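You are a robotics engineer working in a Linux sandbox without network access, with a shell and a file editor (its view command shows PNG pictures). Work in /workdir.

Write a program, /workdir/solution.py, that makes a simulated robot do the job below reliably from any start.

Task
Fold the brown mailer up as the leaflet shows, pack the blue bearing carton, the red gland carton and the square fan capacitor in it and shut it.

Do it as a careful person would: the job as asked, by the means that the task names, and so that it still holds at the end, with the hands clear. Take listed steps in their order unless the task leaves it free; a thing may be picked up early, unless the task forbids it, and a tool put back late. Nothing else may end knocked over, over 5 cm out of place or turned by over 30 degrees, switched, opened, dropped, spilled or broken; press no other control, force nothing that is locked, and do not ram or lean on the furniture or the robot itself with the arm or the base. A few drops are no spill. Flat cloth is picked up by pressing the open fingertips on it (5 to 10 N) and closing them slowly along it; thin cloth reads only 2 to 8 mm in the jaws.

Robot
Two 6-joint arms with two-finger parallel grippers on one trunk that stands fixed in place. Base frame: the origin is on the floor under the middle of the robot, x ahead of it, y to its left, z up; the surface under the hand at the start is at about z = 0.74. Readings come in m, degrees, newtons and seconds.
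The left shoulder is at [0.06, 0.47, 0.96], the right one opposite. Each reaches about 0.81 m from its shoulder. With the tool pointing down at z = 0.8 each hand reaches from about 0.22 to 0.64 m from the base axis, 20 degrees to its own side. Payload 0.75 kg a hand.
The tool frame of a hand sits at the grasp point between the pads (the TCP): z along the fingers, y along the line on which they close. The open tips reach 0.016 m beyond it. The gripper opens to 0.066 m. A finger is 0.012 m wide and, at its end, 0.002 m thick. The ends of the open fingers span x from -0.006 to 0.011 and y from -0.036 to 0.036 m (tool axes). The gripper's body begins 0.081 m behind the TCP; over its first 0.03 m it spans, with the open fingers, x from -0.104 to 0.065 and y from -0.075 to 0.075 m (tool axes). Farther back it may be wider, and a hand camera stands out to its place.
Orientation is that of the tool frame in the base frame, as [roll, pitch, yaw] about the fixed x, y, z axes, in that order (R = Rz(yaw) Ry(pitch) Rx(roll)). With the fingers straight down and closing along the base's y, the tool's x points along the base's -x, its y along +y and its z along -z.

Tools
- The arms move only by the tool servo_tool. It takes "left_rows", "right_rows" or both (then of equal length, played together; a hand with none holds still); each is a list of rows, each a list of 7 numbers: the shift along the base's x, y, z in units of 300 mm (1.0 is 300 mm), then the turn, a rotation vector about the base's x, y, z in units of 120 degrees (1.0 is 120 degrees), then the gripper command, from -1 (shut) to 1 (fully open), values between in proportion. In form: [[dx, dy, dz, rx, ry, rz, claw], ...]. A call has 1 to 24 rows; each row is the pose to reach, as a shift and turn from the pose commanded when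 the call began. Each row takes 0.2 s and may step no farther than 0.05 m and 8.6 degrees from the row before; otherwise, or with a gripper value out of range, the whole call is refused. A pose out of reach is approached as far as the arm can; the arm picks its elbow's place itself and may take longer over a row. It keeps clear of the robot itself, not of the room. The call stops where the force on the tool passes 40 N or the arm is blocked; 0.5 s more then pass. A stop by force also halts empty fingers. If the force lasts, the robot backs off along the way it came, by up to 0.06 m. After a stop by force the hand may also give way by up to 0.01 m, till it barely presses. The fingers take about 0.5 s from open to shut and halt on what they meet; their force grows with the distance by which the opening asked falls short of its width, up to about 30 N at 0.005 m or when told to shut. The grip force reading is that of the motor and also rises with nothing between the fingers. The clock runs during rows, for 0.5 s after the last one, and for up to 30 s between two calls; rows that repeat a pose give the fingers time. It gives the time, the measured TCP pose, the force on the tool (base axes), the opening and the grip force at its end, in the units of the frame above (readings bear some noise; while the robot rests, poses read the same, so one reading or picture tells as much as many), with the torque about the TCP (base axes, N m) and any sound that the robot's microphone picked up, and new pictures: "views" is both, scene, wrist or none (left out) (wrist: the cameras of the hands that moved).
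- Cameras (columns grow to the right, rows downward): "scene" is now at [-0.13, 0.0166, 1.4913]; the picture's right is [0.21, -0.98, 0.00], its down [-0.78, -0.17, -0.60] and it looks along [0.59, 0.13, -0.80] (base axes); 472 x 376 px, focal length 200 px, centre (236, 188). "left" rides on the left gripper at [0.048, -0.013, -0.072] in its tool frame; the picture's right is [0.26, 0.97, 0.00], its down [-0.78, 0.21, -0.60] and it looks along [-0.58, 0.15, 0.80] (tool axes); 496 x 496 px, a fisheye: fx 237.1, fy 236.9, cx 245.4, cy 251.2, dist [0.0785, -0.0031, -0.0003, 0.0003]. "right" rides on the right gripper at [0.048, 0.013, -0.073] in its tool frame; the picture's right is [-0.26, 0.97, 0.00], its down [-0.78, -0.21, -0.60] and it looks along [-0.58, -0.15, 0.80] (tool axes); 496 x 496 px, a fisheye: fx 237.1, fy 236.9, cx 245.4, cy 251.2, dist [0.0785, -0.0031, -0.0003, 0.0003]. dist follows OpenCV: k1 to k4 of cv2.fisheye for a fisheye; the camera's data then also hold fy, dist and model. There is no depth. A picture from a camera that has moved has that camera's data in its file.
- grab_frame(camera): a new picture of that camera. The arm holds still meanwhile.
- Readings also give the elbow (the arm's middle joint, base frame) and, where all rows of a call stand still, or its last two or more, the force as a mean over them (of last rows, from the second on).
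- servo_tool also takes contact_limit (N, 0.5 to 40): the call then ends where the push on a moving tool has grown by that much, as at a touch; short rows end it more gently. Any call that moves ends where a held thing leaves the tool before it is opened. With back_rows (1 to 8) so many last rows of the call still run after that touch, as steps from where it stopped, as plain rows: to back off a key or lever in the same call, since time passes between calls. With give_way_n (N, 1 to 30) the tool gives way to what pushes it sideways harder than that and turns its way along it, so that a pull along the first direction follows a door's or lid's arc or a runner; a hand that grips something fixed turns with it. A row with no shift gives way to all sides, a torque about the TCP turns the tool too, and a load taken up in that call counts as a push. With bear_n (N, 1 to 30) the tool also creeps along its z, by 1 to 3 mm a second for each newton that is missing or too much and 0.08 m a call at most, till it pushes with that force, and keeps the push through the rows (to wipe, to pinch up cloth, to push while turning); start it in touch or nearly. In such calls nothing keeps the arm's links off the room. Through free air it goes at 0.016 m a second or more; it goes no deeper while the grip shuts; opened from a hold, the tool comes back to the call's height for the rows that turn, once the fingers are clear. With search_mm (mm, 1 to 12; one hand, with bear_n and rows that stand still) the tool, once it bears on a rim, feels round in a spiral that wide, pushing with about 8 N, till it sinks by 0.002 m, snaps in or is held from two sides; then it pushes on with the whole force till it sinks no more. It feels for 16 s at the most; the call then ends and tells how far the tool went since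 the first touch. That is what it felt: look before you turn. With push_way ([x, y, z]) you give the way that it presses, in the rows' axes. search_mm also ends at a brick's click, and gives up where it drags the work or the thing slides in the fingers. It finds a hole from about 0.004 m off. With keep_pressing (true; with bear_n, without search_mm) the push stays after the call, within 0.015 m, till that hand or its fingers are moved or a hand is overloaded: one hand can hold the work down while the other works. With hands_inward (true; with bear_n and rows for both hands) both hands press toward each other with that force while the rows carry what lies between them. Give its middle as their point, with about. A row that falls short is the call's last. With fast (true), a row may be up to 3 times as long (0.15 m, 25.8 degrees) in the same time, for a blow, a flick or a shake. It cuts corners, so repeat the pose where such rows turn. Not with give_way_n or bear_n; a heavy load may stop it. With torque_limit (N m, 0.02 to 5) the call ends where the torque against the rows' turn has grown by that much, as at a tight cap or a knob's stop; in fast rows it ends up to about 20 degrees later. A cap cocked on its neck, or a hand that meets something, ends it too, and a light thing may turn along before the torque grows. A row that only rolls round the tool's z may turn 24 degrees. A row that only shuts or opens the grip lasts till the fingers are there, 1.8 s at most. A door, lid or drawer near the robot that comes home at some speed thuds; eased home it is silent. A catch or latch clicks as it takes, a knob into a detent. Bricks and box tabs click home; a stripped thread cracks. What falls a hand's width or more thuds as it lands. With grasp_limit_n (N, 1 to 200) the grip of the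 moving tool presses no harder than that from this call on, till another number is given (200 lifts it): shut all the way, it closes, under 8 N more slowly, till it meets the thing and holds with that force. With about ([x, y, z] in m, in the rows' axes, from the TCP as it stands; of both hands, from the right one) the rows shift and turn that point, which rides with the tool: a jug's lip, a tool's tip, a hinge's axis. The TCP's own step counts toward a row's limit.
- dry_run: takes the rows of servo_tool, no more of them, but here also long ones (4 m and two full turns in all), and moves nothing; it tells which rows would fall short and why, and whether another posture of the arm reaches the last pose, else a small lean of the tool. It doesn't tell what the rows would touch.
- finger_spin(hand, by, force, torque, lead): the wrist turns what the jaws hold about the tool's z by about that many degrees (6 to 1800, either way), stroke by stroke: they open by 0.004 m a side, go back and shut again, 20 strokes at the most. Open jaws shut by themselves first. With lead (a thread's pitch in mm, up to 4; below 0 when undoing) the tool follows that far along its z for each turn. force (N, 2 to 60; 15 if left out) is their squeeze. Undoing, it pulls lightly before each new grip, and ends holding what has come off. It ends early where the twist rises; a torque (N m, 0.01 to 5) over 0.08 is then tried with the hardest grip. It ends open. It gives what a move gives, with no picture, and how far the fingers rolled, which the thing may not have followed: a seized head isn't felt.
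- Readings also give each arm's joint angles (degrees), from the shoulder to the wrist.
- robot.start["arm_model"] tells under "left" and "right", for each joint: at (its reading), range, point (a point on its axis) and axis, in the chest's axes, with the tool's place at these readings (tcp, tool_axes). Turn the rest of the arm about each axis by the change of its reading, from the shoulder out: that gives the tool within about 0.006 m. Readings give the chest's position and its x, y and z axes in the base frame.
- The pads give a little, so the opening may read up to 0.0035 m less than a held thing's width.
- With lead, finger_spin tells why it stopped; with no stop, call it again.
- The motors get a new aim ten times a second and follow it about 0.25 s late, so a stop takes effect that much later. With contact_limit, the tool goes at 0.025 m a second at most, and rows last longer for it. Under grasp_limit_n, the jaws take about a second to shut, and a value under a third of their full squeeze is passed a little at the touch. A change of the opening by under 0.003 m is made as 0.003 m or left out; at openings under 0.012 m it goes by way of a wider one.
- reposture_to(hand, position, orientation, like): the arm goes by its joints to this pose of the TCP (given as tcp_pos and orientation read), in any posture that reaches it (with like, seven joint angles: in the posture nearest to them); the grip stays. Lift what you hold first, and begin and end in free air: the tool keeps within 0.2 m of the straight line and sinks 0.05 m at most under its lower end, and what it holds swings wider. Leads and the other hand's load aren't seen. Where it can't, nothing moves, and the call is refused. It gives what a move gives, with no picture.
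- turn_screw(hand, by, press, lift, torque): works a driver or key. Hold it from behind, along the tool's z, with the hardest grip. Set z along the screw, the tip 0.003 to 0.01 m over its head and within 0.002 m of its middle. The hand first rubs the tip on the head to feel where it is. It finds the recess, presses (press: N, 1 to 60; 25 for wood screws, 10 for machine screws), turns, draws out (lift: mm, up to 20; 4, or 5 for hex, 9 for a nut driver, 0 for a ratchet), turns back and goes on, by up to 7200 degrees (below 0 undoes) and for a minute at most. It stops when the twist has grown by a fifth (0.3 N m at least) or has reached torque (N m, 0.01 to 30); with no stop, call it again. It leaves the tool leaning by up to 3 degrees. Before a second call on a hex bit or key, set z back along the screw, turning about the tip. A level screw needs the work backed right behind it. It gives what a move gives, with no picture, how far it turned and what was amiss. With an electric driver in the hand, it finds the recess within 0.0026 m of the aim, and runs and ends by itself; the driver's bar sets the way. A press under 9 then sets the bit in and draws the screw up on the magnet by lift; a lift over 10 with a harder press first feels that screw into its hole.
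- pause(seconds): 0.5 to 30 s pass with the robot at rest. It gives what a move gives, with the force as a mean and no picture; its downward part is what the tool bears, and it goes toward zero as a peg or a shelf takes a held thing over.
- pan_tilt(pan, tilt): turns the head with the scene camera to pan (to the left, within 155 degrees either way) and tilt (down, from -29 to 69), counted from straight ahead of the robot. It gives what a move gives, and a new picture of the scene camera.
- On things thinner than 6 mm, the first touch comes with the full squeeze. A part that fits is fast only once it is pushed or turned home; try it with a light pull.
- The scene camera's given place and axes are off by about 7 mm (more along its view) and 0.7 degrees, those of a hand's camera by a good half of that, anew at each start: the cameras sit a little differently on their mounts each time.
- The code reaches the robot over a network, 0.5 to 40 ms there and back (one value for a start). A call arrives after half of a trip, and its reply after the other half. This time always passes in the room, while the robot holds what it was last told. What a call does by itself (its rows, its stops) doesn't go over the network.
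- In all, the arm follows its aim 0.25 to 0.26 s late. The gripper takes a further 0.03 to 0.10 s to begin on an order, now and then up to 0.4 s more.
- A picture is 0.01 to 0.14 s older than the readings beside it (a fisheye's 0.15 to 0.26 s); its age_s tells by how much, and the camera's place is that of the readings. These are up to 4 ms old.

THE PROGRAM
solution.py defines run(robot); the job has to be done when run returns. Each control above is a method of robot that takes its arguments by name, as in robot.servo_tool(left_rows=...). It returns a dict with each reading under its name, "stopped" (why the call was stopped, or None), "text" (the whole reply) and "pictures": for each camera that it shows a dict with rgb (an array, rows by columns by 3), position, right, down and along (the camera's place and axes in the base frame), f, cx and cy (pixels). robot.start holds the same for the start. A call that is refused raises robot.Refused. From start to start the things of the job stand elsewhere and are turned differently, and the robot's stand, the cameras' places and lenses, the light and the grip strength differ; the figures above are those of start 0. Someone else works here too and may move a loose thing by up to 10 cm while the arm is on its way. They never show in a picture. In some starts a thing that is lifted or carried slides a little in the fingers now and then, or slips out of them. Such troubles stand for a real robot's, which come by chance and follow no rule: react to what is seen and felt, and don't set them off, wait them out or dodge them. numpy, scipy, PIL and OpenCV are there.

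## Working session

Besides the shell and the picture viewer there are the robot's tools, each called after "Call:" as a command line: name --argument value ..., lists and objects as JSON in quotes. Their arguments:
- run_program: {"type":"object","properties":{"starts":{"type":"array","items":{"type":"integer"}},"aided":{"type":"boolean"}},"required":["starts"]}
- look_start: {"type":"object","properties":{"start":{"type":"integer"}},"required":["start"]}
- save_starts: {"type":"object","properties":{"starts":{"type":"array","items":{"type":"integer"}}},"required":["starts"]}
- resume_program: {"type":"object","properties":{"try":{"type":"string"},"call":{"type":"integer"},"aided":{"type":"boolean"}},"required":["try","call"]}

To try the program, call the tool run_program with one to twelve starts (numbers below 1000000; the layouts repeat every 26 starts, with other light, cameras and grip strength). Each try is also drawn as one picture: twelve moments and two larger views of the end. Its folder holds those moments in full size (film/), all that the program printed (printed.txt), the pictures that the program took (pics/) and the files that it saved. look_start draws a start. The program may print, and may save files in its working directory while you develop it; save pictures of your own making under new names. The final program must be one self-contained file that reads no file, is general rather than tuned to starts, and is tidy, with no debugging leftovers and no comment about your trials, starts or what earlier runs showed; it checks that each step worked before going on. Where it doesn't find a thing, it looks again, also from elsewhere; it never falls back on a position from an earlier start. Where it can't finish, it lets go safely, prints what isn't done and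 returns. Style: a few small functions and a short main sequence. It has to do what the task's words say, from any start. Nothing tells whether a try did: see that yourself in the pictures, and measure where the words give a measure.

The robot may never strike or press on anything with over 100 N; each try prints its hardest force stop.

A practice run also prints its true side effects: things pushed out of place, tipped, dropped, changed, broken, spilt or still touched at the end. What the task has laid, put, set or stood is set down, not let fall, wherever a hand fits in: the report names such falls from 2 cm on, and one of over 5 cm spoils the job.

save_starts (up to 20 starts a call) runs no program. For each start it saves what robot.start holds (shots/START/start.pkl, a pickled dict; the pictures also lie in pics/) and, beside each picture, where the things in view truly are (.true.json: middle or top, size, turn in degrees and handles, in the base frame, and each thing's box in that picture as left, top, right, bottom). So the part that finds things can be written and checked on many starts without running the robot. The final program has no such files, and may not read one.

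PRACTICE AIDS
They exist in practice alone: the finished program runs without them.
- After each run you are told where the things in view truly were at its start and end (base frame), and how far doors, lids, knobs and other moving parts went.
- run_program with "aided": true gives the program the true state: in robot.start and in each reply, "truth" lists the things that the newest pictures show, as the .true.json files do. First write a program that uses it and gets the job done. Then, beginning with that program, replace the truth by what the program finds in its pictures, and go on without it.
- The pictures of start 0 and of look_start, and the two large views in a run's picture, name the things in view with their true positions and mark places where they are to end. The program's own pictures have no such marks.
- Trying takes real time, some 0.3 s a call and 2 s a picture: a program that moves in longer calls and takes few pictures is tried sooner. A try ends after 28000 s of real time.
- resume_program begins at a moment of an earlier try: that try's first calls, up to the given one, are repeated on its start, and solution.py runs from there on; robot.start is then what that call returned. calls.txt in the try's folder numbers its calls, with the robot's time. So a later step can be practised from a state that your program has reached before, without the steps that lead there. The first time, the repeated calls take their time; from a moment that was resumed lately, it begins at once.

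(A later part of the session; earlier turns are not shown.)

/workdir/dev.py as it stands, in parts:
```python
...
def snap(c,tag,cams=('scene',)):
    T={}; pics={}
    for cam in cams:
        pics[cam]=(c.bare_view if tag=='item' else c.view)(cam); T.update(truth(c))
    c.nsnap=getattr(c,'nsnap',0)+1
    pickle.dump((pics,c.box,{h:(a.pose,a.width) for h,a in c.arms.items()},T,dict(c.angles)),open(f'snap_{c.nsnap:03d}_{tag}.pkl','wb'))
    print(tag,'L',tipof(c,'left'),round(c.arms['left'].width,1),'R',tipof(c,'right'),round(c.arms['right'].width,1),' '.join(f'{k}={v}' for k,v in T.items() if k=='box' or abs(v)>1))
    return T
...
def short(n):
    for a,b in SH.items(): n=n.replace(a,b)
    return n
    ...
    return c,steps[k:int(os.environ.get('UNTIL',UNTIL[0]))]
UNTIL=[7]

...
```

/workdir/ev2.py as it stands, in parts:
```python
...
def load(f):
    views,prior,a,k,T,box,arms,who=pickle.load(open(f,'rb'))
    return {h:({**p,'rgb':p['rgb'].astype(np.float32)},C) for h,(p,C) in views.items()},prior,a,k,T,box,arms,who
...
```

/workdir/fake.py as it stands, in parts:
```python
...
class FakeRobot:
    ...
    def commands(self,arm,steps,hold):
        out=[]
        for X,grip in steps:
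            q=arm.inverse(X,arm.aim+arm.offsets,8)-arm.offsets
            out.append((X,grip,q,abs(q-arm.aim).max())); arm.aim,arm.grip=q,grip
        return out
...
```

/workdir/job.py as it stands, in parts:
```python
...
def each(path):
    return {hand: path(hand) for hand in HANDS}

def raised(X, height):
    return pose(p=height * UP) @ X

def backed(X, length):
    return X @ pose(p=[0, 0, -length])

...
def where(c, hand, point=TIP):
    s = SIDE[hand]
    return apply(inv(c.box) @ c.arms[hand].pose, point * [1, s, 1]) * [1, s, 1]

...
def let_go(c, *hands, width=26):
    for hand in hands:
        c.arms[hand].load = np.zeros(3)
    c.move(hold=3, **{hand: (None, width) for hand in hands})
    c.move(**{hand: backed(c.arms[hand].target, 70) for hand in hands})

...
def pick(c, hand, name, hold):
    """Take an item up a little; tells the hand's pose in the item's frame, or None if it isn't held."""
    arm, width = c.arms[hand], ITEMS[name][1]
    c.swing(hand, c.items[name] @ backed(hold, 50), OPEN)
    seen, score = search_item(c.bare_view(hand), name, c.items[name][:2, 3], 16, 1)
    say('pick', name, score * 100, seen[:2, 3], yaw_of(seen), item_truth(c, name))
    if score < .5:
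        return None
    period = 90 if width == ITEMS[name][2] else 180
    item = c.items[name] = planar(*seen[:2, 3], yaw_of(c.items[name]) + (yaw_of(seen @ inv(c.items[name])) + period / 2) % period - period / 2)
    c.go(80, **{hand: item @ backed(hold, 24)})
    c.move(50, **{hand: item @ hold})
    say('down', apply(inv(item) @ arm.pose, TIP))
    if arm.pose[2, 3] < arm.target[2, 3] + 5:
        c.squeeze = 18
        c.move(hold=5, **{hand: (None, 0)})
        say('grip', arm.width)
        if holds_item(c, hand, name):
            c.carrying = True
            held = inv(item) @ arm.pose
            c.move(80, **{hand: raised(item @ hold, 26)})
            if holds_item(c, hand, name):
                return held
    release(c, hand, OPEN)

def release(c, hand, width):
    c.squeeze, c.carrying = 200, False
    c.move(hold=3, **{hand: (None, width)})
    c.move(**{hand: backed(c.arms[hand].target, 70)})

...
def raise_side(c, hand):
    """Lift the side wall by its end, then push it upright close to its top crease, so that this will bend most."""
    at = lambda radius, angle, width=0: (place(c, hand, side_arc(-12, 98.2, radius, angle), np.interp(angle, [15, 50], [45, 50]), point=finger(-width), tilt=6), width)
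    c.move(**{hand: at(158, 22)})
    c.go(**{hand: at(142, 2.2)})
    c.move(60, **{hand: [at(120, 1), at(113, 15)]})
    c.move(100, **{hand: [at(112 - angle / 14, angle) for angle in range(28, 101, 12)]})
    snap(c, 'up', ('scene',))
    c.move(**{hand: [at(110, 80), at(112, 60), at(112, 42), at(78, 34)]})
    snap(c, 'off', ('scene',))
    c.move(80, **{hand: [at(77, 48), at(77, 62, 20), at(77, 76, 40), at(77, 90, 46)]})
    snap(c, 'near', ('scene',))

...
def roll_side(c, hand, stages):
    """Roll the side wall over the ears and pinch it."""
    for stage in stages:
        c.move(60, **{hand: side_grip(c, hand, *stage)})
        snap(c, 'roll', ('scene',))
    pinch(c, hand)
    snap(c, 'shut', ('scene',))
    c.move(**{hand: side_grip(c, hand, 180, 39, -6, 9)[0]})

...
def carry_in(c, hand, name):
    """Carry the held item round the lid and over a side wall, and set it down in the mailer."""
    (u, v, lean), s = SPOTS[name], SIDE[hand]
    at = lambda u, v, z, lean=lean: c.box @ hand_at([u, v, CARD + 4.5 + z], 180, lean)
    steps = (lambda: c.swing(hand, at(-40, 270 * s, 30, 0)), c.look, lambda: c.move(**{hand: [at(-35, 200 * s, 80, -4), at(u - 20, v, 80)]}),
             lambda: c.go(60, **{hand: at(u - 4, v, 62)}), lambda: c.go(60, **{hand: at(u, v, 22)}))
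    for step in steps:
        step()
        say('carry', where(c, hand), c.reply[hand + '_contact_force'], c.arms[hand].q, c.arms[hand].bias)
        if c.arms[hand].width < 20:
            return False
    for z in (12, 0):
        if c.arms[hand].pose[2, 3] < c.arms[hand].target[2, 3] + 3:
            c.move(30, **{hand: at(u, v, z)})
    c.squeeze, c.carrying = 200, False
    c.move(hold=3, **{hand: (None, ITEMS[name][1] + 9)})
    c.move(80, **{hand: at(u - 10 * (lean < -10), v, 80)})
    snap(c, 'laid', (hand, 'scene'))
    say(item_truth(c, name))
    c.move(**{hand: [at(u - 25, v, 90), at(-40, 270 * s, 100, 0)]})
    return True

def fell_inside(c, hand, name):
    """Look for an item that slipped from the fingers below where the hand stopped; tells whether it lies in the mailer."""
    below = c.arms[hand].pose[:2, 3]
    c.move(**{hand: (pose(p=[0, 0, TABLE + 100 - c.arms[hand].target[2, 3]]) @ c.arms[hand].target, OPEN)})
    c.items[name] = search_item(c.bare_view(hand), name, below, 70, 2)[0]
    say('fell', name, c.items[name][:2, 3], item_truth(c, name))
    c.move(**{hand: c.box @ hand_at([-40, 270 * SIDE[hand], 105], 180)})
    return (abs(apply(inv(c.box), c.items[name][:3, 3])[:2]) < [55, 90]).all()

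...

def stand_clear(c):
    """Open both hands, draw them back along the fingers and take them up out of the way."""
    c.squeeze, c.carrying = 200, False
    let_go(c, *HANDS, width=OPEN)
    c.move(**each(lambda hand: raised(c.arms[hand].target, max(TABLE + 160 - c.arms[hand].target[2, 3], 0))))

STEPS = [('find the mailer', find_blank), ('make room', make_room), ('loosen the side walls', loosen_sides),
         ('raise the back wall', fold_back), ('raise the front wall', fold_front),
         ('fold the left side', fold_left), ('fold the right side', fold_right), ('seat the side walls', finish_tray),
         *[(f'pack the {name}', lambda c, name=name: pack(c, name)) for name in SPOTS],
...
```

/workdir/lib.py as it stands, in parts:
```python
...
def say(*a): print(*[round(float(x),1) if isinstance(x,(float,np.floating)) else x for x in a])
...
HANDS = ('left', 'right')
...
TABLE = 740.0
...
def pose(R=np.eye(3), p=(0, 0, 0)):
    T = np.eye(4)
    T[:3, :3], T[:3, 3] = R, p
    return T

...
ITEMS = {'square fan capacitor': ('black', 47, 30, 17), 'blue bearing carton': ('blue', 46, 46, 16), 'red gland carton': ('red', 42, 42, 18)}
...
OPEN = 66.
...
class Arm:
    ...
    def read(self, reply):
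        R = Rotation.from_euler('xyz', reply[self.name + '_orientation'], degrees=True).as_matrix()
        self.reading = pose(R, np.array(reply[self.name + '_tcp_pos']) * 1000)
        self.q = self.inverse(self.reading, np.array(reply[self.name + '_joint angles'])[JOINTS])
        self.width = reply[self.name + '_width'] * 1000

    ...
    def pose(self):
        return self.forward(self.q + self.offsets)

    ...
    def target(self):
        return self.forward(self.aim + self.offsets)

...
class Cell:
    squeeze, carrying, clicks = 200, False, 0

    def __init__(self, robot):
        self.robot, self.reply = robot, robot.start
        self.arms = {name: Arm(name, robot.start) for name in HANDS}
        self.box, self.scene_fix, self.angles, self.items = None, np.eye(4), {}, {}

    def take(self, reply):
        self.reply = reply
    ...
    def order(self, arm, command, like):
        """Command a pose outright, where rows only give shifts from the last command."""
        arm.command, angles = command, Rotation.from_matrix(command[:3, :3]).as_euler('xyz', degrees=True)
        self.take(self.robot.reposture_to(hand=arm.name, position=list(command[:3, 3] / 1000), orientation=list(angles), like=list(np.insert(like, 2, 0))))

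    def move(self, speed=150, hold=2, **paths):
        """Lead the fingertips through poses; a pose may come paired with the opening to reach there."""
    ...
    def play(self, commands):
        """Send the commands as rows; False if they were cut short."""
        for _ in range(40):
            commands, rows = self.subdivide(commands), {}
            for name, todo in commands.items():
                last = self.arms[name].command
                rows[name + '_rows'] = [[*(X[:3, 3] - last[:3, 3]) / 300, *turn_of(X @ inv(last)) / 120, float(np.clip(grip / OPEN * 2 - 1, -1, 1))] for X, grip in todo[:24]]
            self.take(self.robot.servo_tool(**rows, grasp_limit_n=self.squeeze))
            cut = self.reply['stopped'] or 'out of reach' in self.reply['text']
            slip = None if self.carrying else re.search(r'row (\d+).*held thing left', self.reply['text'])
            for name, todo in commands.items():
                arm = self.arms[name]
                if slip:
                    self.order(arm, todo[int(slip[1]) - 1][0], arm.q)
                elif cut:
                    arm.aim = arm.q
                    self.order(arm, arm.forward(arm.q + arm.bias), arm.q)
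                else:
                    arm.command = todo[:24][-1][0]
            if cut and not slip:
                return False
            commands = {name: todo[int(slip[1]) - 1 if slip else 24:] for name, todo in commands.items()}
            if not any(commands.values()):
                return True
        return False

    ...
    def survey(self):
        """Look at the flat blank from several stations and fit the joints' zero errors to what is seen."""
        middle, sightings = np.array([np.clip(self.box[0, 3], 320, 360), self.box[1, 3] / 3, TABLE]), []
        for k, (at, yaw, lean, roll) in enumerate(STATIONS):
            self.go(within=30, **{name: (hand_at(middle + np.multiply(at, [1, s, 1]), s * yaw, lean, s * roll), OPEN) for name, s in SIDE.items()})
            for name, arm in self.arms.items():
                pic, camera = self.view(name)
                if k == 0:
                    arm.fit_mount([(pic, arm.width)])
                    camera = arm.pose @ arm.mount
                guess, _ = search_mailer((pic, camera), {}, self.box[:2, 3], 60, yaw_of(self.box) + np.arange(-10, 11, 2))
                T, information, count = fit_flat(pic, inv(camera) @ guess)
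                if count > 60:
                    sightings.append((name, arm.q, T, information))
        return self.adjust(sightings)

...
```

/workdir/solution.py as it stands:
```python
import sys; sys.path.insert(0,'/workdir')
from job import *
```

```bash
cd /workdir && grep -n -e '!!' -e MARK runs/052_start7/log.txt | cut -c1-220; python3 - <<'E'
import pickle,numpy as np,lib,dev,glob
from lib import *
for run in ('052_start7','058_start6','058_start8','058_start9','052_start1'):
  print(run)
  for k in (2,5,6,7,8,9,11,12,14):
    try: key,n,c=pickle.load(open(f'runs/{run}/ck_s{k}.pkl','rb'))
    except Exception as e: continue
    print(k,n,*[f"{h[0]} bias {a.bias} c-r {(a.command-a.reading)[:3,3]}" for h,a in c.arms.items()])
E
```

```text
7:MARK s1 call 46 t 54.3
25:MARK s2 call 144 t 167.2
36:MARK s3 call 187 t 220.0
52:MARK s4 call 276 t 341.9
66:MARK s5 call 343 t 430.7
78:   !! 510.0 ['heard: click, click']
80:MARK s6 call 401 t 511.0
86:   !! 584.2 ['stopped in row 4 (right hand): the held thing left the tool; the commanded pose is now the measured one']
90:   !! 597.8 ['heard: click, click']
92:MARK s7 call 465 t 598.8
97:MARK s8 call 495 t 631.1
106:MARK s9 call 540 t 700.3
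114:MARK s10 call 580 t 761.6
126:MARK s11 call 638 t 845.9
129:MARK s12 call 653 t 874.3
134:MARK s13 call 684 t 931.6
141:   !! 1000.6 ['stopped in row 2 (right hand): the held thing left the tool; the commanded pose is now the measured one']
153:MARK s14 call 756 t 1030.5
052_start7
2 144 l bias [ 0.  -1.1 -0.7 -0.1  0.2  0.1] c-r [ 3.1 -5.4 19.1] r bias [-0.1 -1.4 -0.4 -0.1  0.1 -0. ] c-r [ 3.9  4.1 20.3]
5 343 l bias [-0.2 -1.3 -0.3 -0.2  0.1  0.2] c-r [ 4.4 -2.9 10. ] r bias [ 0.  -1.5  0.1  0.3  0.2 -0.3] c-r [4.  2.3 4.1]
6 401 l bias [-0.1 -1.2 -0.1 -0.2  0.1  0.6] c-r [ 0.7 -1.3 -0.2] r bias [-0.1 -1.4 -0.3  0.2  0.4 -0. ] c-r [2.3 0.6 7.7]
7 465 l bias [-0.1 -1.2 -0.1 -0.2  0.1  0.6] c-r [-4.3 -1.7 -4.3] r bias [ 0.  -1.2 -0.4 -0.2  0.2  0.3] c-r [-1.2  3.3  0.2]
8 495 l bias [ 0.6 -0.1  0.7  0.9 -1.  -2.8] c-r [-3.7  3.3 -3.6] r bias [ 0.1 -1.2 -0.3  0.1  0.2  0.2] c-r [ 2.5 -0.8  8.6]
9 540 l bias [ 0.7 -1.   2.5 -1.7 -2.3 -0.8] c-r [ -4.9   3.1 -13.5] r bias [ 0.1 -1.2 -0.3  0.1  0.2  0.2] c-r [1.9 0.3 4. ]
11 638 l bias [ 0.5 -0.9  2.4 -1.7 -2.5 -0.8] c-r [ -4.2   3.1 -11.3] r bias [ 0.1 -1.  -0.4 -0.   0.1  0. ] c-r [0.2 0.5 2.2]
12 653 l bias [ 0.5 -0.9  2.4 -1.7 -2.5 -0.8] c-r [ -4.2   3.1 -11.1] r bias [-0.  -1.5 -0.2 -0.1  0.1  0.1] c-r [ 1.5 -0.4 16.6]
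14 756 l bias [-0.1 -1.4 -0.7  0.4  0.2  0.4] c-r [ 3.7 -4.  26.2] r bias [-0.1 -1.5 -0.3 -0.1  0.   0.3] c-r [ 2.8  1.1 12.8]
058_start6
2 148 l bias [-0.2 -1.3 -0.6  0.1  0.3 -0.3] c-r [ 4.  -3.8 20.7] r bias [-0.1 -1.3 -0.4  0.  -0.  -0. ] c-r [ 3.3  4.4 20.2]
5 398 l bias [-0.1 -0.7 -0.3 -0.1 -0.3  0.2] c-r [ 5.  -3.  14.6] r bias [ 0.2 -0.8 -0.4  0.1 -0.   0.1] c-r [ 4.9  2.9 15.6]
6 459 l bias [ 0.1 -1.4 -0.1  0.2  0.  -0. ] c-r [-0.9 -4.5  0.2] r bias [ 0.1 -1.5 -0.3  0.  -0.  -0.1] c-r [2.3 2.2 7.4]
7 522 l bias [ 0.1 -1.4 -0.1  0.2  0.  -0. ] c-r [-4.3  0.  -3.9] r bias [-0.  -1.1 -0.2 -0.1  0.2 -0.4] c-r [-0.   2.2 -2.3]
8 551 l bias [ 0.6  0.   0.8  1.6 -0.6 -3. ] c-r [-6.7  3.9 -4.1] r bias [-0.  -1.1 -0.2  0.4  0.2 -0.4] c-r [3.8 0.2 9.5]
9 613 l bias [ 0.2 -0.7 -0.1  0.  -0.1 -0.1] c-r [ 0.2  0.3 -0.1] r bias [-0.  -1.1 -0.2  0.4  0.2 -0.4] c-r [1.8 0.4 5.9]
11 707 l bias [ 0.1 -0.5 -0.3  0.   0.   0.1] c-r [ 1.5 -0.8  1.8] r bias [ 0.1 -1.  -0.4  0.  -0.2  0. ] c-r [3.8 0.6 3.5]
12 722 l bias [ 0.1 -0.5 -0.3  0.   0.   0.1] c-r [ 1.5 -0.9  1.8] r bias [-0.1 -1.5 -0.2  0.2  0.1 -0.1] c-r [ 2.  -1.  16.1]
14 827 l bias [-0.  -1.9 -0.3  0.2  0.1  0.1] c-r [ 0.4 -1.2 13.3] r bias [-0.1 -1.7  0.3  0.4 -0.6 -0.1] c-r [ 2.9  0.6 13. ]
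058_start8
2 123 l bias [ 0.  -1.1 -0.7 -0.3  0.2  0.2] c-r [ 3.6 -4.9 18.6] r bias [ 0.1 -1.2 -0.5 -0.3  0.1  0.5] c-r [ 3.   5.3 18. ]
5 368 l bias [ 0.1 -0.8 -0.2  0.4  0.  -0.1] c-r [ 5.3 -4.4 16.1] r bias [ 0.2 -0.7 -0.3  0.1 -0.   0.5] c-r [ 6.   3.3 15.6]
6 427 l bias [-0.1 -1.3 -0.4 -0.3  0.2  0.3] c-r [ 0.6 -3.6  1.2] r bias [ 0.  -1.6  0.1  0.6 -0.  -0.3] c-r [0.1 2.7 6.8]
7 485 l bias [-0.1 -1.3 -0.4 -0.3  0.2  0.3] c-r [-3.2 -0.3 -2.4] r bias [-0.  -1.1 -0.1  0.3  0.  -0.2] c-r [-0.7  2.6 -2.3]
8 516 l bias [-0.1 -1.1 -0.6 -0.1  0.2  0.1] c-r [ 1.8  3.7 10. ] r bias [ 0.  -1.2 -0.3  0.1  0.1  0. ] c-r [ 1.4 -1.2  9.3]
9 551 l bias [ 0.1 -0.8 -0.3 -0.2  0.1  0. ] c-r [4.2 1.  2.1] r bias [ 0.  -1.2 -0.3  0.1  0.1  0. ] c-r [ 0.4 -0.9  4. ]
11 627 l bias [ 0.1 -0.6 -0.4 -0.2  0.   0.1] c-r [1.1 0.8 4.1] r bias [ 0.2 -0.6 -0.1 -0.2  0.  -0.1] c-r [-1.2  0.8 -0.7]
12 642 l bias [ 0.1 -0.6 -0.4 -0.2  0.   0.1] c-r [1.  0.7 4.5] r bias [-0.1 -1.3 -0.3  0.2  0.2 -0.1] c-r [-2.4 -0.5 17.4]
14 741 l bias [-0.  -1.4 -0.2  0.3 -0.1 -0.1] c-r [ 1.3 -1.9 13.8] r bias [ 0.  -1.  -1.5  0.   0.5  0.3] c-r [ 2.4  0.9 12.8]
058_start9
2 174 l bias [-0.  -1.6  0.1 -0.1 -0.6 -0. ] c-r [ 2.6 -4.2 20.1] r bias [-0.  -1.4 -0.2 -0.1 -0.   0.2] c-r [ 3.1  4.4 20.3]
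5 421 l bias [ 0.  -0.9 -0.4  0.3  0.2 -0. ] c-r [ 5.8 -3.7 15.5] r bias [ 0.  -0.5 -0.5  0.4  0.1 -0.1] c-r [ 5.7  3.9 14.6]
6 486 l bias [-0.1 -1.2 -0.2  0.3  0.1 -0.2] c-r [-1.3 -2.6 -1.8] r bias [-0.  -1.5 -0.1  0.4  0.2 -0.5] c-r [1.4 2.6 7.2]
7 547 l bias [-0.1 -1.2 -0.2  0.3  0.1 -0.2] c-r [-3.5  0.6 -5.3] r bias [ 0.1 -0.3  0.1  1.3  0.5 -1.8] c-r [ -6.4   0.4 -10.7]
8 579 l bias [-0.1 -1.2 -0.2  0.3  0.2 -0.2] c-r [ 2.1  1.4 11.1] r bias [ 0.2 -0.6 -0.1  1.   0.7 -1.2] c-r [-1.7 -0.7  5.4]
9 610 l bias [ 0.  -0.9 -0.4 -0.1  0.1 -0.2] c-r [ 0.6  0.2 -0.6] r bias [ 0.2 -0.6 -0.1  1.   0.7 -1.2] c-r [-2.8  0.9  0.5]
11 684 l bias [ 0.1 -0.5 -0.3 -0.2 -0.2 -0. ] c-r [1.7 0.2 3.3] r bias [ 0.1 -0.5  0.4  0.3 -0.1  0.1] c-r [-0.8  1.1 -1. ]
12 698 l bias [ 0.1 -0.5 -0.3 -0.2 -0.2 -0. ] c-r [1.7 0.2 3.6] r bias [ 0.5 -1.1  1.   1.7  0.4 -1.7] c-r [-2.3 -0.8 11. ]
14 800 l bias [-0.  -1.6 -1.   0.3  0.3 -0.1] c-r [ 3.1 -4.2 24.7] r bias [-0.  -1.5 -0.6  0.1  0.1  0.1] c-r [ 3.5  0.9 12.7]
052_start1
2 188 l bias [-0.  -1.5 -0.4 -0.2  0.2  0.3] c-r [ 3.4 -4.4 21.7] r bias [ 0.1 -1.7  0.1 -0.3 -0.4  0.2] c-r [ 1.9  4.4 20.6]
5 379 l bias [ 0.  -1.  -0.2  0.2  0.2 -0.1] c-r [ 5.5 -3.  13.4] r bias [-0.1 -1.2 -0.1 -0.2  0.2 -0.2] c-r [3.7 1.8 6. ]
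6 442 l bias [-0.1 -1.1 -0.2 -0.3 -0.   0.2] c-r [-0.7 -1.3 -1.6] r bias [ 0.  -1.6 -0.2  0.5  0.1 -0. ] c-r [1.2 2.5 9.1]
7 503 l bias [-0.1 -1.1 -0.2 -0.3 -0.   0.2] c-r [-4.6  0.2 -4.7] r bias [-0.1 -1.1 -0.2  0.1  0.2 -0.1] c-r [-1.   2.4 -2.2]
8 533 l bias [-0.1 -1.3 -0.2  0.4  0.2  0.2] c-r [ 4.5 -0.3  6. ] r bias [-0.3 -1.4 -0.3  0.1  0.4  0.4] c-r [ 3.3  0.3 10.9]
9 574 l bias [ 0.2 -1.3  0.1 -0.1 -0.3  0.2] c-r [ 1.8 -0.9  2.9] r bias [-0.3 -1.4 -0.3  0.1  0.4  0.4] c-r [1.6 1.1 4.8]
11 653 l bias [ 0.3 -0.6 -0.5 -0.1  0.1  0.1] c-r [1.9 0.  3.9] r bias [ 0.2 -0.9 -0.5 -0.2  0.1  0.3] c-r [2.6 0.3 3.1]
12 667 l bias [ 0.3 -0.6 -0.5 -0.1  0.1  0.1] c-r [1.9 0.  4.1] r bias [-0.1 -1.4 -0.3  0.   0.3  0.1] c-r [ 0.3 -4.3 16.7]
14 776 l bias [ 0.  -1.3 -0.3  0.3 -0.  -0.2] c-r [ 2.7 -2.5 13.5] r bias [-0.2 -1.7 -0.3  0.2 -0.  -0.2] c-r [ 3.1  0.1 12.3]
```

```bash
cd /workdir && python3 - <<'E'
s=open('lib.py').read()
old='''            for name, todo in commands.items():
                arm = self.arms[name]
                if slip:
'''
new='''            for name, arm in self.arms.items():
                todo = commands.get(name)
                if todo is None:
                    if cut:
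                        self.order(arm, arm.command, arm.q)
                elif slip:
'''
assert old in s
s=s.replace(old,new)
s=s.replace('''        """Send the commands as rows; False if they were cut short."""''','''        """Send the commands as rows; False if they were cut short. A stop resets both hands' commands, so these are then set anew."""''')
s=s.replace("squeeze, carrying, clicks = 200, False, 0","squeeze, carrying, clicks = 200, None, 0")
open('lib.py','w').write(s)
s=open('job.py').read()
s=s.replace("c.carrying = True","c.carrying = hand").replace("c.carrying = 200, False","c.carrying = 200, None")
old=s[s.index('def stand_clear'):s.index('STEPS = [')]
new='''def stand_clear(c):
    """Set down what is carried, open both hands, draw them back along the fingers and take them up out of the way."""
    if c.carrying:
        c.move(40, **{c.carrying: at_height(c.arms[c.carrying].target, 22)})
    c.squeeze, c.carrying = 200, None
    let_go(c, *HANDS, width=OPEN)
    c.move(**each(lambda hand: at_height(c.arms[hand].target, 170)))

'''
s=s.replace(old,new)
s=s.replace('''def backed(X, length):''','''def at_height(X, height):
    return raised(X, TABLE + height - X[2, 3])

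def backed(X, length):''')
s=s.replace("(pose(p=[0, 0, TABLE + 100 - c.arms[hand].target[2, 3]]) @ c.arms[hand].target, OPEN)","(at_height(c.arms[hand].target, 100), OPEN)")
s=s.replace("        snap(c, 'roll', ('scene',))\n","").replace("    snap(c, 'up', ('scene',))\n","").replace("    snap(c, 'off', ('scene',))\n","")
s=s.replace("        say('carry', where(c, hand), c.reply[hand + '_contact_force'], c.arms[hand].q, c.arms[hand].bias)\n","")
s=s.replace("    c.squeeze, c.carrying = 200, None\n    c.move(hold=3, **{hand: (None, ITEMS[name][1] + 9)})","    say('set', where(c, hand), c.arms[hand].bias)\n    c.squeeze, c.carrying = 200, None\n    c.move(hold=3, **{hand: (None, ITEMS[name][1] + 9)})")
open('job.py','w').write(s)
E
sed -i 's/^UNTIL=\[7\]/UNTIL=[99]/' dev.py; grep -n "carrying" job.py lib.py | cut -c1-140; RUN=058_start8 python3 fake.py s8 | tail -5
```

```text
job.py:198:            c.carrying = hand
job.py:206:    c.squeeze, c.carrying = 200, None
job.py:547:    c.squeeze, c.carrying = 200, None
job.py:572:            c.squeeze, c.carrying = 200, None
job.py:718:    if c.carrying:
job.py:719:        c.move(40, **{c.carrying: at_height(c.arms[c.carrying].target, 22)})
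job.py:720:    c.squeeze, c.carrying = 200, None
lib.py:416:    squeeze, carrying, clicks = 200, None, 0
lib.py:490:            slip = None if self.carrying else re.search(r'row (\d+).*held thing left', self.reply['text'])
jump right [  1.1  20.3 116.8  71.4  68.5 -87.6]
  leave_wing:646 {'l plate wrist': 14}
  leave_wing:647 {'l dq': 14}
jump left [ -0.8  20.5 116.4  69.9  69.3 -88.7]
MARK s14 145
```

Call:
run_program --starts '[4,10,11,12,13,14]' --aided true

```text
start 4: the program ran to its end; ended at 1171 s after 846 calls; force stops 0; side effects: none; picture: runs/061_start4/film.png
truly, at the start (base frame, m): brown mailer middle [0.329, -0.042, 0.741], turned -128.0 degrees; blue bearing carton middle [0.478, 0.204, 0.748], turned -144.0 degrees; brown mailer inside top [0.332, -0.044, 0.743], turned -128.0 degrees; red gland carton middle [0.473, 0.348, 0.749], turned -106.0 degrees; square fan capacitor middle [0.329, -0.332, 0.748], turned -66.0 degrees; brown mailer right back ear middle [0.322, -0.189, 0.741], turned to 0.0 degrees (shut 90.0, open 0.0); brown mailer right lid wing middle [0.397, -0.237, 0.741], turned to 0.0 degrees (shut 90.0, open 0.0); brown mailer back wall middle [0.398, -0.096, 0.741], turned to -0.0 degrees (shut 90.0, open 0.0); brown mailer lid middle [0.465, -0.15, 0.741], turned to -0.0 degrees (shut 90.0, open 0.0); brown mailer right outer wall middle [0.248, -0.144, 0.741], turned to -0.0 degrees (shut 90.0, open 0.0); brown mailer right wall top middle [0.226, -0.171, 0.741], turned to 0.0 degrees (shut 90.0, open 0.0); brown mailer tuck flap middle [0.53, -0.201, 0.741], turned to -0.0 degrees (shut 90.0, open 0.0); brown mailer left front ear middle [0.335, 0.106, 0.741], turned to -0.0 degrees (shut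 90.0, open 0.0); brown mailer right inner wall middle [0.205, -0.198, 0.741], turned to 0.0 degrees (shut 90.0, open 0.0); brown mailer left outer wall middle [0.409, 0.06, 0.741], turned to -0.0 degrees (shut 90.0, open 0.0); brown mailer left wall top middle [0.431, 0.088, 0.741], turned to 0.0 degrees (shut 90.0, open 0.0)
truly, at the end (base frame, m): red gland carton middle [0.4, 0.04, 0.752], turned 88.0 degrees; brown mailer left wall top middle [0.422, 0.1, 0.805], turned to 89.9 degrees (shut 90.0, open 0.0); brown mailer right wall top middle [0.416, -0.091, 0.804], turned to 90.7 degrees (shut 90.0, open 0.0); brown mailer left outer wall middle [0.422, 0.103, 0.773], turned to 89.6 degrees (shut 90.0, open 0.0); brown mailer left lid wing middle [0.421, 0.092, 0.783], turned to 88.9 degrees (shut 90.0, open 0.0); brown mailer right outer wall middle [0.416, -0.094, 0.773], turned to 89.6 degrees (shut 90.0, open 0.0); brown mailer right lid wing middle [0.416, -0.083, 0.783], turned to 88.9 degrees (shut 90.0, open 0.0); blue motor stator middle [0.388, -0.84, 0.765], turned -90.0 degrees
truly, parts that move: brown mailer right back ear turns from 90 (shut) to 0 (open) degrees: 0 at the start, -34 to 170.1 on the way, 89.5 at the end; brown mailer right lid wing turns from 90 (shut) to 0 (open) degrees: 0 at the start, -1.4 to 94.1 on the way, 88.9 at the end; brown mailer back wall turns from 90 (shut) to 0 (open) degrees: -0 at the start, -0.1 to 149.5 on the way, 91.2 at the end; brown mailer lid turns from 90 (shut) to 0 (open) degrees: -0 at the start, -1.8 to 86.5 on the way, 86.5 at the end; brown mailer right outer wall turns from 90 (shut) to 0 (open) degrees: -0 at the start, -0.3 to 90.4 on the way, 89.6 at the end; brown mailer right wall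 top turns from 90 (shut) to 0 (open) degrees: 0 at the start, -0.2 to 99.5 on the way, 90.7 at the end; brown mailer tuck flap turns from 90 (shut) to 0 (open) degrees: -0 at the start, -0 to 126 on the way, 93 at the end; brown mailer left front ear turns from 90 (shut) to 0 (open) degrees: -0 at the start, -75.8 to 172 on the way, 89.5 at the end

start 10: the program ran to its end; ended at 1097 s after 789 calls; force stops 0; side effects: none; picture: runs/061_start10/film.png
truly, at the start (base frame, m): brown mailer middle [0.316, -0.047, 0.741], turned -68.0 degrees; blue bearing carton middle [0.38, 0.312, 0.748], turned 56.0 degrees; brown mailer inside top [0.32, -0.046, 0.743], turned -68.0 degrees; red gland carton middle [0.301, 0.25, 0.749], turned -106.0 degrees; square fan capacitor middle [0.38, -0.338, 0.748], turned 157.0 degrees; brown mailer right outer wall middle [0.366, -0.168, 0.741], turned to -0.0 degrees (shut 90.0, open 0.0); brown mailer right wall top middle [0.379, -0.2, 0.741], turned to 0.0 degrees (shut 90.0, open 0.0); brown mailer right front ear middle [0.282, -0.191, 0.741], turned to -0.0 degrees (shut 90.0, open 0.0); brown mailer right back ear middle [0.442, -0.126, 0.741], turned to 0.0 degrees (shut 90.0, open 0.0); brown mailer front wall middle [0.235, -0.081, 0.741], turned to 0.0 degrees (shut 90.0, open 0.0); brown mailer back wall middle [0.398, -0.014, 0.741], turned to -0.0 degrees (shut 90.0, open 0.0); brown mailer left lid wing middle [0.437, 0.121, 0.741], turned to 0.0 degrees (shut 90.0, open 0.0); brown mailer right inner wall middle [0.392, -0.232, 0.741], turned to 0.0 degrees (shut 90.0, open 0.0); brown mailer left back ear middle [0.351, 0.096, 0.741], turned to 0.0 degrees (shut 90.0, open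 0.0); brown mailer right lid wing middle [0.52, -0.083, 0.741], turned to 0.0 degrees (shut 90.0, open 0.0); brown mailer left inner wall middle [0.241, 0.137, 0.741], turned to 0.0 degrees (shut 90.0, open 0.0)
truly, at the end (base frame, m): brown mailer left wall top middle [0.42, 0.104, 0.804], turned to 93.5 degrees (shut 90.0, open 0.0); brown mailer right wall top middle [0.413, -0.086, 0.805], turned to 84.9 degrees (shut 90.0, open 0.0); brown mailer left outer wall middle [0.42, 0.107, 0.773], turned to 89.6 degrees (shut 90.0, open 0.0); brown mailer left lid wing middle [0.421, 0.096, 0.779], turned to 89.0 degrees (shut 90.0, open 0.0); brown mailer right outer wall middle [0.413, -0.09, 0.773], turned to 89.6 degrees (shut 90.0, open 0.0); brown mailer right inner wall middle [0.413, -0.083, 0.774], turned to 94.4 degrees (shut 90.0, open 0.0); blue motor stator middle [0.338, -0.84, 0.765], turned -90.0 degrees
truly, parts that move: brown mailer right outer wall turns from 90 (shut) to 0 (open) degrees: -0 at the start, -0.2 to 90.4 on the way, 89.6 at the end; brown mailer right wall top turns from 90 (shut) to 0 (open) degrees: 0 at the start, 0 to 99.6 on the way, 84.9 at the end; brown mailer right front ear turns from 90 (shut) to 0 (open) degrees: -0 at the start, -75.7 to 172 on the way, 89.5 at the end; brown mailer right back ear turns from 90 (shut) to 0 (open) degrees: 0 at the start, -34.5 to 170.6 on the way, 89.5 at the end; brown mailer front wall turns from 90 (shut) to 0 (open) degrees: 0 at the start, -0.2 to 161.6 on the way, 89.3 at the end; brown mailer back wall turns from 90 (shut) to 0 (open) degrees: -0 at the start, -0.2 to 102.6 on the way, 91 at the end; brown mailer left lid wing turns from 90 (shut) to 0 (open) degrees: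 0 at the start, -0.3 to 94.7 on the way, 89 at the end; brown mailer right inner wall turns from 90 (shut) to 0 (open) degrees: 0 at the start, 0 to 111.9 on the way, 94.4 at the end

start 11: the program ran to its end; ended at 1108 s after 787 calls; force stops 0; side effects: none; picture: runs/061_start11/film.png
truly, at the start (base frame, m): brown mailer middle [0.318, 0.008, 0.741], turned -100.0 degrees; blue bearing carton middle [0.398, 0.419, 0.748], turned 154.0 degrees; brown mailer inside top [0.322, 0.007, 0.743], turned -100.0 degrees; red gland carton middle [0.505, 0.319, 0.749], turned 122.0 degrees; square fan capacitor middle [0.366, -0.311, 0.748], turned -84.0 degrees; brown mailer left inner wall middle [0.354, 0.204, 0.741], turned to 0.0 degrees (shut 90.0, open 0.0); brown mailer left wall top middle [0.348, 0.17, 0.741], turned to 0.0 degrees (shut 90.0, open 0.0); brown mailer left outer wall middle [0.341, 0.136, 0.741], turned to -0.0 degrees (shut 90.0, open 0.0); brown mailer right back ear middle [0.382, -0.125, 0.741], turned to 0.0 degrees (shut 90.0, open 0.0); brown mailer right outer wall middle [0.295, -0.12, 0.741], turned to -0.0 degrees (shut 90.0, open 0.0); brown mailer left back ear middle [0.425, 0.111, 0.741], turned to 0.0 degrees (shut 90.0, open 0.0); brown mailer back wall middle [0.405, -0.008, 0.741], turned to -0.0 degrees (shut 90.0, open 0.0); brown mailer right wall top middle [0.289, -0.154, 0.741], turned to 0.0 degrees (shut 90.0, open 0.0); brown mailer left front ear middle [0.254, 0.142, 0.741], turned to -0.0 degrees (shut 90.0, open 0.0); brown mailer right inner wall middle [0.282, -0.188, 0.741], turned to 0.0 degrees (shut 90.0, open 0.0); brown mailer right lid wing middle [0.47, -0.132, 0.741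], turned to 0.0 degrees (shut 90.0, open 0.0)
truly, at the end (base frame, m): blue motor stator middle [0.388, -0.79, 0.765], turned -90.0 degrees; brown mailer left wall top middle [0.417, 0.099, 0.804], turned to 90.8 degrees (shut 90.0, open 0.0); brown mailer left outer wall middle [0.418, 0.102, 0.773], turned to 89.6 degrees (shut 90.0, open 0.0); brown mailer right wall top middle [0.412, -0.091, 0.804], turned to 93.3 degrees (shut 90.0, open 0.0); brown mailer left inner wall middle [0.417, 0.095, 0.773], turned to 88.5 degrees (shut 90.0, open 0.0); brown mailer left lid wing middle [0.418, 0.091, 0.78], turned to 89.0 degrees (shut 90.0, open 0.0); brown mailer right outer wall middle [0.412, -0.095, 0.773], turned to 89.6 degrees (shut 90.0, open 0.0); brown mailer right inner wall middle [0.413, -0.087, 0.773], turned to 86.1 degrees (shut 90.0, open 0.0)
truly, parts that move: brown mailer left inner wall turns from 90 (shut) to 0 (open) degrees: 0 at the start, 0 to 110.9 on the way, 88.5 at the end; brown mailer left wall top turns from 90 (shut) to 0 (open) degrees: 0 at the start, -0.5 to 98.1 on the way, 90.8 at the end; brown mailer left outer wall turns from 90 (shut) to 0 (open) degrees: -0 at the start, -0.2 to 90.4 on the way, 89.6 at the end; brown mailer right back ear turns from 90 (shut) to 0 (open) degrees: 0 at the start, -35.1 to 168.8 on the way, 89.5 at the end; brown mailer right outer wall turns from 90 (shut) to 0 (open) degrees: -0 at the start, -0.3 to 90.5 on the way, 89.6 at the end; brown mailer left back ear turns from 90 (shut) to 0 (open) degrees: 0 at the start, -33.8 to 171.3 on the way, 89.5 at the end; brown mailer back wall turns from 90 (shut) to 0 (open) degrees: -0 at the start, -0.1 to 149.8 on the way, 91.1 at the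 end; brown mailer right wall top turns from 90 (shut) to 0 (open) degrees: 0 at the start, 0 to 98.1 on the way, 93.3 at the end

start 12: the program ran to its end; ended at 1189 s after 825 calls; force stops 0; side effects: none; picture: runs/061_start12/film.png
truly, at the start (base frame, m): brown mailer middle [0.346, -0.017, 0.741], turned -84.0 degrees; blue bearing carton middle [0.673, 0.179, 0.748], turned -92.0 degrees; brown mailer inside top [0.35, -0.017, 0.743], turned -84.0 degrees; red gland carton middle [0.477, 0.211, 0.749], turned 100.0 degrees; square fan capacitor middle [0.595, -0.32, 0.748], turned 16.0 degrees; brown mailer right outer wall middle [0.358, -0.146, 0.741], turned to -0.0 degrees (shut 90.0, open 0.0); brown mailer right front ear middle [0.271, -0.145, 0.741], turned to -0.0 degrees (shut 90.0, open 0.0); brown mailer right wall top middle [0.362, -0.181, 0.741], turned to 0.0 degrees (shut 90.0, open 0.0); brown mailer right inner wall middle [0.365, -0.215, 0.741], turned to 0.0 degrees (shut 90.0, open 0.0); brown mailer right back ear middle [0.443, -0.128, 0.741], turned to 0.0 degrees (shut 90.0, open 0.0); brown mailer front wall middle [0.258, -0.026, 0.741], turned to -0.0 degrees (shut 90.0, open 0.0); brown mailer back wall middle [0.433, -0.009, 0.741], turned to -0.0 degrees (shut 90.0, open 0.0); brown mailer left outer wall middle [0.333, 0.112, 0.741], turned to -0.0 degrees (shut 90.0, open 0.0); brown mailer left wall top middle [0.33, 0.147, 0.741], turned to 0.0 degrees (shut 90.0, open 0.0); brown mailer left inner wall middle [0.326, 0.181, 0.741], turned to 0.0 degrees (shut 90.0, open 0.0); brown mailer right lid wing middle [0.53, -0.11, 0.741], turned to 0.0 degrees (shut 90.0, open 0.0)
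truly, at the end (base frame, m): brown mailer left wall top middle [0.42, 0.108, 0.804], turned to 92.4 degrees (shut 90.0, open 0.0); brown mailer left outer wall middle [0.42, 0.112, 0.773], turned to 89.6 degrees (shut 90.0, open 0.0); brown mailer left lid wing middle [0.42, 0.1, 0.781], turned to 89.0 degrees (shut 90.0, open 0.0); brown mailer right wall top middle [0.417, -0.082, 0.804], turned to 92.9 degrees (shut 90.0, open 0.0); brown mailer right outer wall middle [0.417, -0.086, 0.773], turned to 89.6 degrees (shut 90.0, open 0.0); brown mailer right inner wall middle [0.417, -0.078, 0.773], turned to 86.4 degrees (shut 90.0, open 0.0)
truly, parts that move: brown mailer right outer wall turns from 90 (shut) to 0 (open) degrees: -0 at the start, -0.1 to 90.5 on the way, 89.6 at the end; brown mailer right front ear turns from 90 (shut) to 0 (open) degrees: -0 at the start, -75.2 to 172 on the way, 89.5 at the end; brown mailer right wall top turns from 90 (shut) to 0 (open) degrees: 0 at the start, -0.5 to 99.5 on the way, 92.9 at the end; brown mailer right inner wall turns from 90 (shut) to 0 (open) degrees: 0 at the start, 0 to 110.1 on the way, 86.4 at the end; brown mailer right back ear turns from 90 (shut) to 0 (open) degrees: 0 at the start, -34 to 167.8 on the way, 89.5 at the end; brown mailer front wall turns from 90 (shut) to 0 (open) degrees: -0 at the start, -0 to 161.4 on the way, 89.2 at the end; brown mailer back wall turns from 90 (shut) to 0 (open) degrees: -0 at the start, -0.1 to 149.8 on the way, 91.1 at the end; brown mailer left outer wall turns from 90 (shut) to 0 (open) degrees: -0 at the start, -0.6 to 90.5 on the way, 89.6 at the end

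start 13: the program ran to its end; ended at 742 s after 556 calls; force stops 4, the hardest at 41 N; side effects: none; picture: runs/061_start13/film.png
truly, at the start (base frame, m): brown mailer middle [0.351, 0.086, 0.741], turned -119.0 degrees; blue bearing carton middle [0.578, 0.335, 0.748], turned -102.0 degrees; brown mailer inside top [0.355, 0.084, 0.743], turned -119.0 degrees; red gland carton middle [0.438, 0.346, 0.749], turned -101.0 degrees; square fan capacitor middle [0.246, -0.379, 0.748], turned -128.0 degrees; brown mailer left inner wall middle [0.449, 0.26, 0.741], turned to 0.0 degrees (shut 90.0, open 0.0); brown mailer left wall top middle [0.432, 0.23, 0.741], turned to 0.0 degrees (shut 90.0, open 0.0); brown mailer left outer wall middle [0.415, 0.199, 0.741], turned to -0.0 degrees (shut 90.0, open 0.0); brown mailer left front ear middle [0.335, 0.233, 0.741], turned to -0.0 degrees (shut 90.0, open 0.0); brown mailer left back ear middle [0.486, 0.148, 0.741], turned to 0.0 degrees (shut 90.0, open 0.0); brown mailer front wall middle [0.275, 0.129, 0.741], turned to 0.0 degrees (shut 90.0, open 0.0); brown mailer back wall middle [0.428, 0.043, 0.741], turned to -0.0 degrees (shut 90.0, open 0.0); brown mailer right wall top middle [0.27, -0.057, 0.741], turned to 0.0 degrees (shut 90.0, open 0.0); brown mailer left lid wing middle [0.558, 0.096, 0.741], turned to 0.0 degrees (shut 90.0, open 0.0); brown mailer right outer wall middle [0.287, -0.027, 0.741], turned to -0.0 degrees (shut 90.0, open 0.0); brown mailer right inner wall middle [0.253, -0.087, 0.741], turned to 0.0 degrees (shut 90.0, open 0.0)
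truly, at the end (base frame, m): brown mailer middle [0.369, -0.071, 0.742], turned -87.0 degrees; blue bearing carton middle [0.309, 0.445, 0.748], turned -102.0 degrees; brown mailer inside top [0.373, -0.071, 0.743], turned -87.0 degrees; red gland carton middle [0.395, 0.444, 0.749], turned -101.0 degrees; square fan capacitor middle [0.246, -0.379, 0.748], turned -128.0 degrees; brown mailer right lid wing middle [0.471, -0.175, 0.854], turned to 1.4 degrees (shut 90.0, open 0.0); brown mailer left inner wall middle [0.36, 0.073, 0.83], turned to 2.6 degrees (shut 90.0, open 0.0); brown mailer left lid wing middle [0.439, 0.027, 0.86], turned to 73.2 degrees (shut 90.0, open 0.0); brown mailer tuck flap middle [0.493, -0.063, 0.931], turned to -0.0 degrees (shut 90.0, open 0.0); brown mailer lid middle [0.465, -0.065, 0.853], turned to 0.5 degrees (shut 90.0, open 0.0); brown mailer left wall top middle [0.361, 0.064, 0.797], turned to 17.5 degrees (shut 90.0, open 0.0); brown mailer right back ear middle [0.444, -0.187, 0.77], turned to -2.3 degrees (shut 90.0, open 0.0); brown mailer left outer wall middle [0.362, 0.045, 0.767], turned to 55.2 degrees (shut 90.0, open 0.0); brown mailer left front ear middle [0.323, 0.021, 0.777], turned to 91.0 degrees (shut 90.0, open 0.0); brown mailer left back ear middle [0.406, 0.027, 0.778], turned to 88.0 degrees (shut 90.0, open 0.0); brown mailer back wall middle [0.436, -0.067, 0.772], turned to 70.0 degrees (shut 90.0, open 0.0)
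truly, parts that move: brown mailer left inner wall turns from 90 (shut) to 0 (open) degrees: 0 at the start, -13.9 to 43.9 on the way, 2.6 at the end; brown mailer left wall top turns from 90 (shut) to 0 (open) degrees: 0 at the start, -3 to 35.1 on the way, 17.5 at the end; brown mailer left outer wall turns from 90 (shut) to 0 (open) degrees: -0 at the start, -0.1 to 103.8 on the way, 55.2 at the end; brown mailer left front ear turns from 90 (shut) to 0 (open) degrees: -0 at the start, -76.5 to 172 on the way, 91 at the end; brown mailer left back ear turns from 90 (shut) to 0 (open) degrees: 0 at the start, -34.3 to 170 on the way, 88 at the end; brown mailer front wall turns from 90 (shut) to 0 (open) degrees: 0 at the start, -0.1 to 161.7 on the way, 88.9 at the end; brown mailer back wall turns from 90 (shut) to 0 (open) degrees: -0 at the start, -0.2 to 102.2 on the way, 70 at the end; brown mailer right wall top turns from 90 (shut) to 0 (open) degrees: 0 at the start, 0 to 5.6 on the way, 0.5 at the end
Stopped because the tabs of the left side would not click in. Not done: fold the left side, fold the right side, seat the side walls, pack the blue bearing carton, pack the red gland carton, pack the square fan capacitor, bend the tuck flap, fold the wings in, shut the lid

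start 14: the program ran to its end; ended at 1110 s after 792 calls; force stops 0; side effects: none; picture: runs/061_start14/film.png
truly, at the start (base frame, m): brown mailer middle [0.316, 0.123, 0.741], turned -115.0 degrees; blue bearing carton middle [0.289, 0.406, 0.748], turned 64.0 degrees; brown mailer inside top [0.32, 0.121, 0.743], turned -115.0 degrees; red gland carton middle [0.359, 0.531, 0.749], turned -171.0 degrees; square fan capacitor middle [0.286, -0.218, 0.748], turned 174.0 degrees; brown mailer right outer wall middle [0.262, 0.005, 0.741], turned to -0.0 degrees (shut 90.0, open 0.0); brown mailer right wall top middle [0.247, -0.027, 0.741], turned to 0.0 degrees (shut 90.0, open 0.0); brown mailer right back ear middle [0.345, -0.023, 0.741], turned to 0.0 degrees (shut 90.0, open 0.0); brown mailer right front ear middle [0.187, 0.05, 0.741], turned to -0.0 degrees (shut 90.0, open 0.0); brown mailer right inner wall middle [0.233, -0.058, 0.741], turned to 0.0 degrees (shut 90.0, open 0.0); brown mailer back wall middle [0.396, 0.086, 0.741], turned to -0.0 degrees (shut 90.0, open 0.0); brown mailer front wall middle [0.237, 0.159, 0.741], turned to 0.0 degrees (shut 90.0, open 0.0); brown mailer right lid wing middle [0.429, -0.051, 0.741], turned to 0.0 degrees (shut 90.0, open 0.0); brown mailer lid middle [0.475, 0.05, 0.741], turned to -0.0 degrees (shut 90.0, open 0.0); brown mailer left outer wall middle [0.371, 0.241, 0.741], turned to -0.0 degrees (shut 90.0, open 0.0); brown mailer left back ear middle [0.445, 0.195, 0.741], turned to 0.0 degrees (shut 90.0, open 0.0)
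truly, at the end (base frame, m): blue bearing carton middle [0.39, -0.024, 0.751], turned -92.0 degrees; red gland carton middle [0.393, 0.041, 0.752], turned -1.0 degrees; blue motor stator middle [0.338, -0.69, 0.765], turned -90.0 degrees; drive end shield middle [0.265, -0.78, 0.779], turned -90.0 degrees; brown mailer left wall top middle [0.417, 0.102, 0.805], turned to 86.4 degrees (shut 90.0, open 0.0); brown mailer left outer wall middle [0.417, 0.105, 0.773], turned to 89.6 degrees (shut 90.0, open 0.0); brown mailer right wall top middle [0.409, -0.088, 0.804], turned to 92.8 degrees (shut 90.0, open 0.0); brown mailer left lid wing middle [0.415, 0.094, 0.785], turned to 88.9 degrees (shut 90.0, open 0.0); little yellow capacitor middle [0.445, -0.81, 0.762], turned -90.0 degrees; brown mailer right outer wall middle [0.409, -0.092, 0.773], turned to 89.6 degrees (shut 90.0, open 0.0)
truly, parts that move: brown mailer right outer wall turns from 90 (shut) to 0 (open) degrees: -0 at the start, -0.4 to 90.5 on the way, 89.6 at the end; brown mailer right wall top turns from 90 (shut) to 0 (open) degrees: 0 at the start, -0.1 to 99.3 on the way, 92.8 at the end; brown mailer right back ear turns from 90 (shut) to 0 (open) degrees: 0 at the start, -34.4 to 170.1 on the way, 89.5 at the end; brown mailer right front ear turns from 90 (shut) to 0 (open) degrees: -0 at the start, -75.9 to 172 on the way, 89.5 at the end; brown mailer right inner wall turns from 90 (shut) to 0 (open) degrees: 0 at the start, 0 to 109.3 on the way, 86.5 at the end; brown mailer back wall turns from 90 (shut) to 0 (open) degrees: -0 at the start, -0.4 to 149.6 on the way, 91.2 at the end; brown mailer front wall turns from 90 (shut) to 0 (open) degrees: 0 at the start, -0.2 to 161.5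 on the way, 89.4 at the end; brown mailer right lid wing turns from 90 (shut) to 0 (open) degrees: 0 at the start, -3.3 to 94.6 on the way, 88.9 at the end
```

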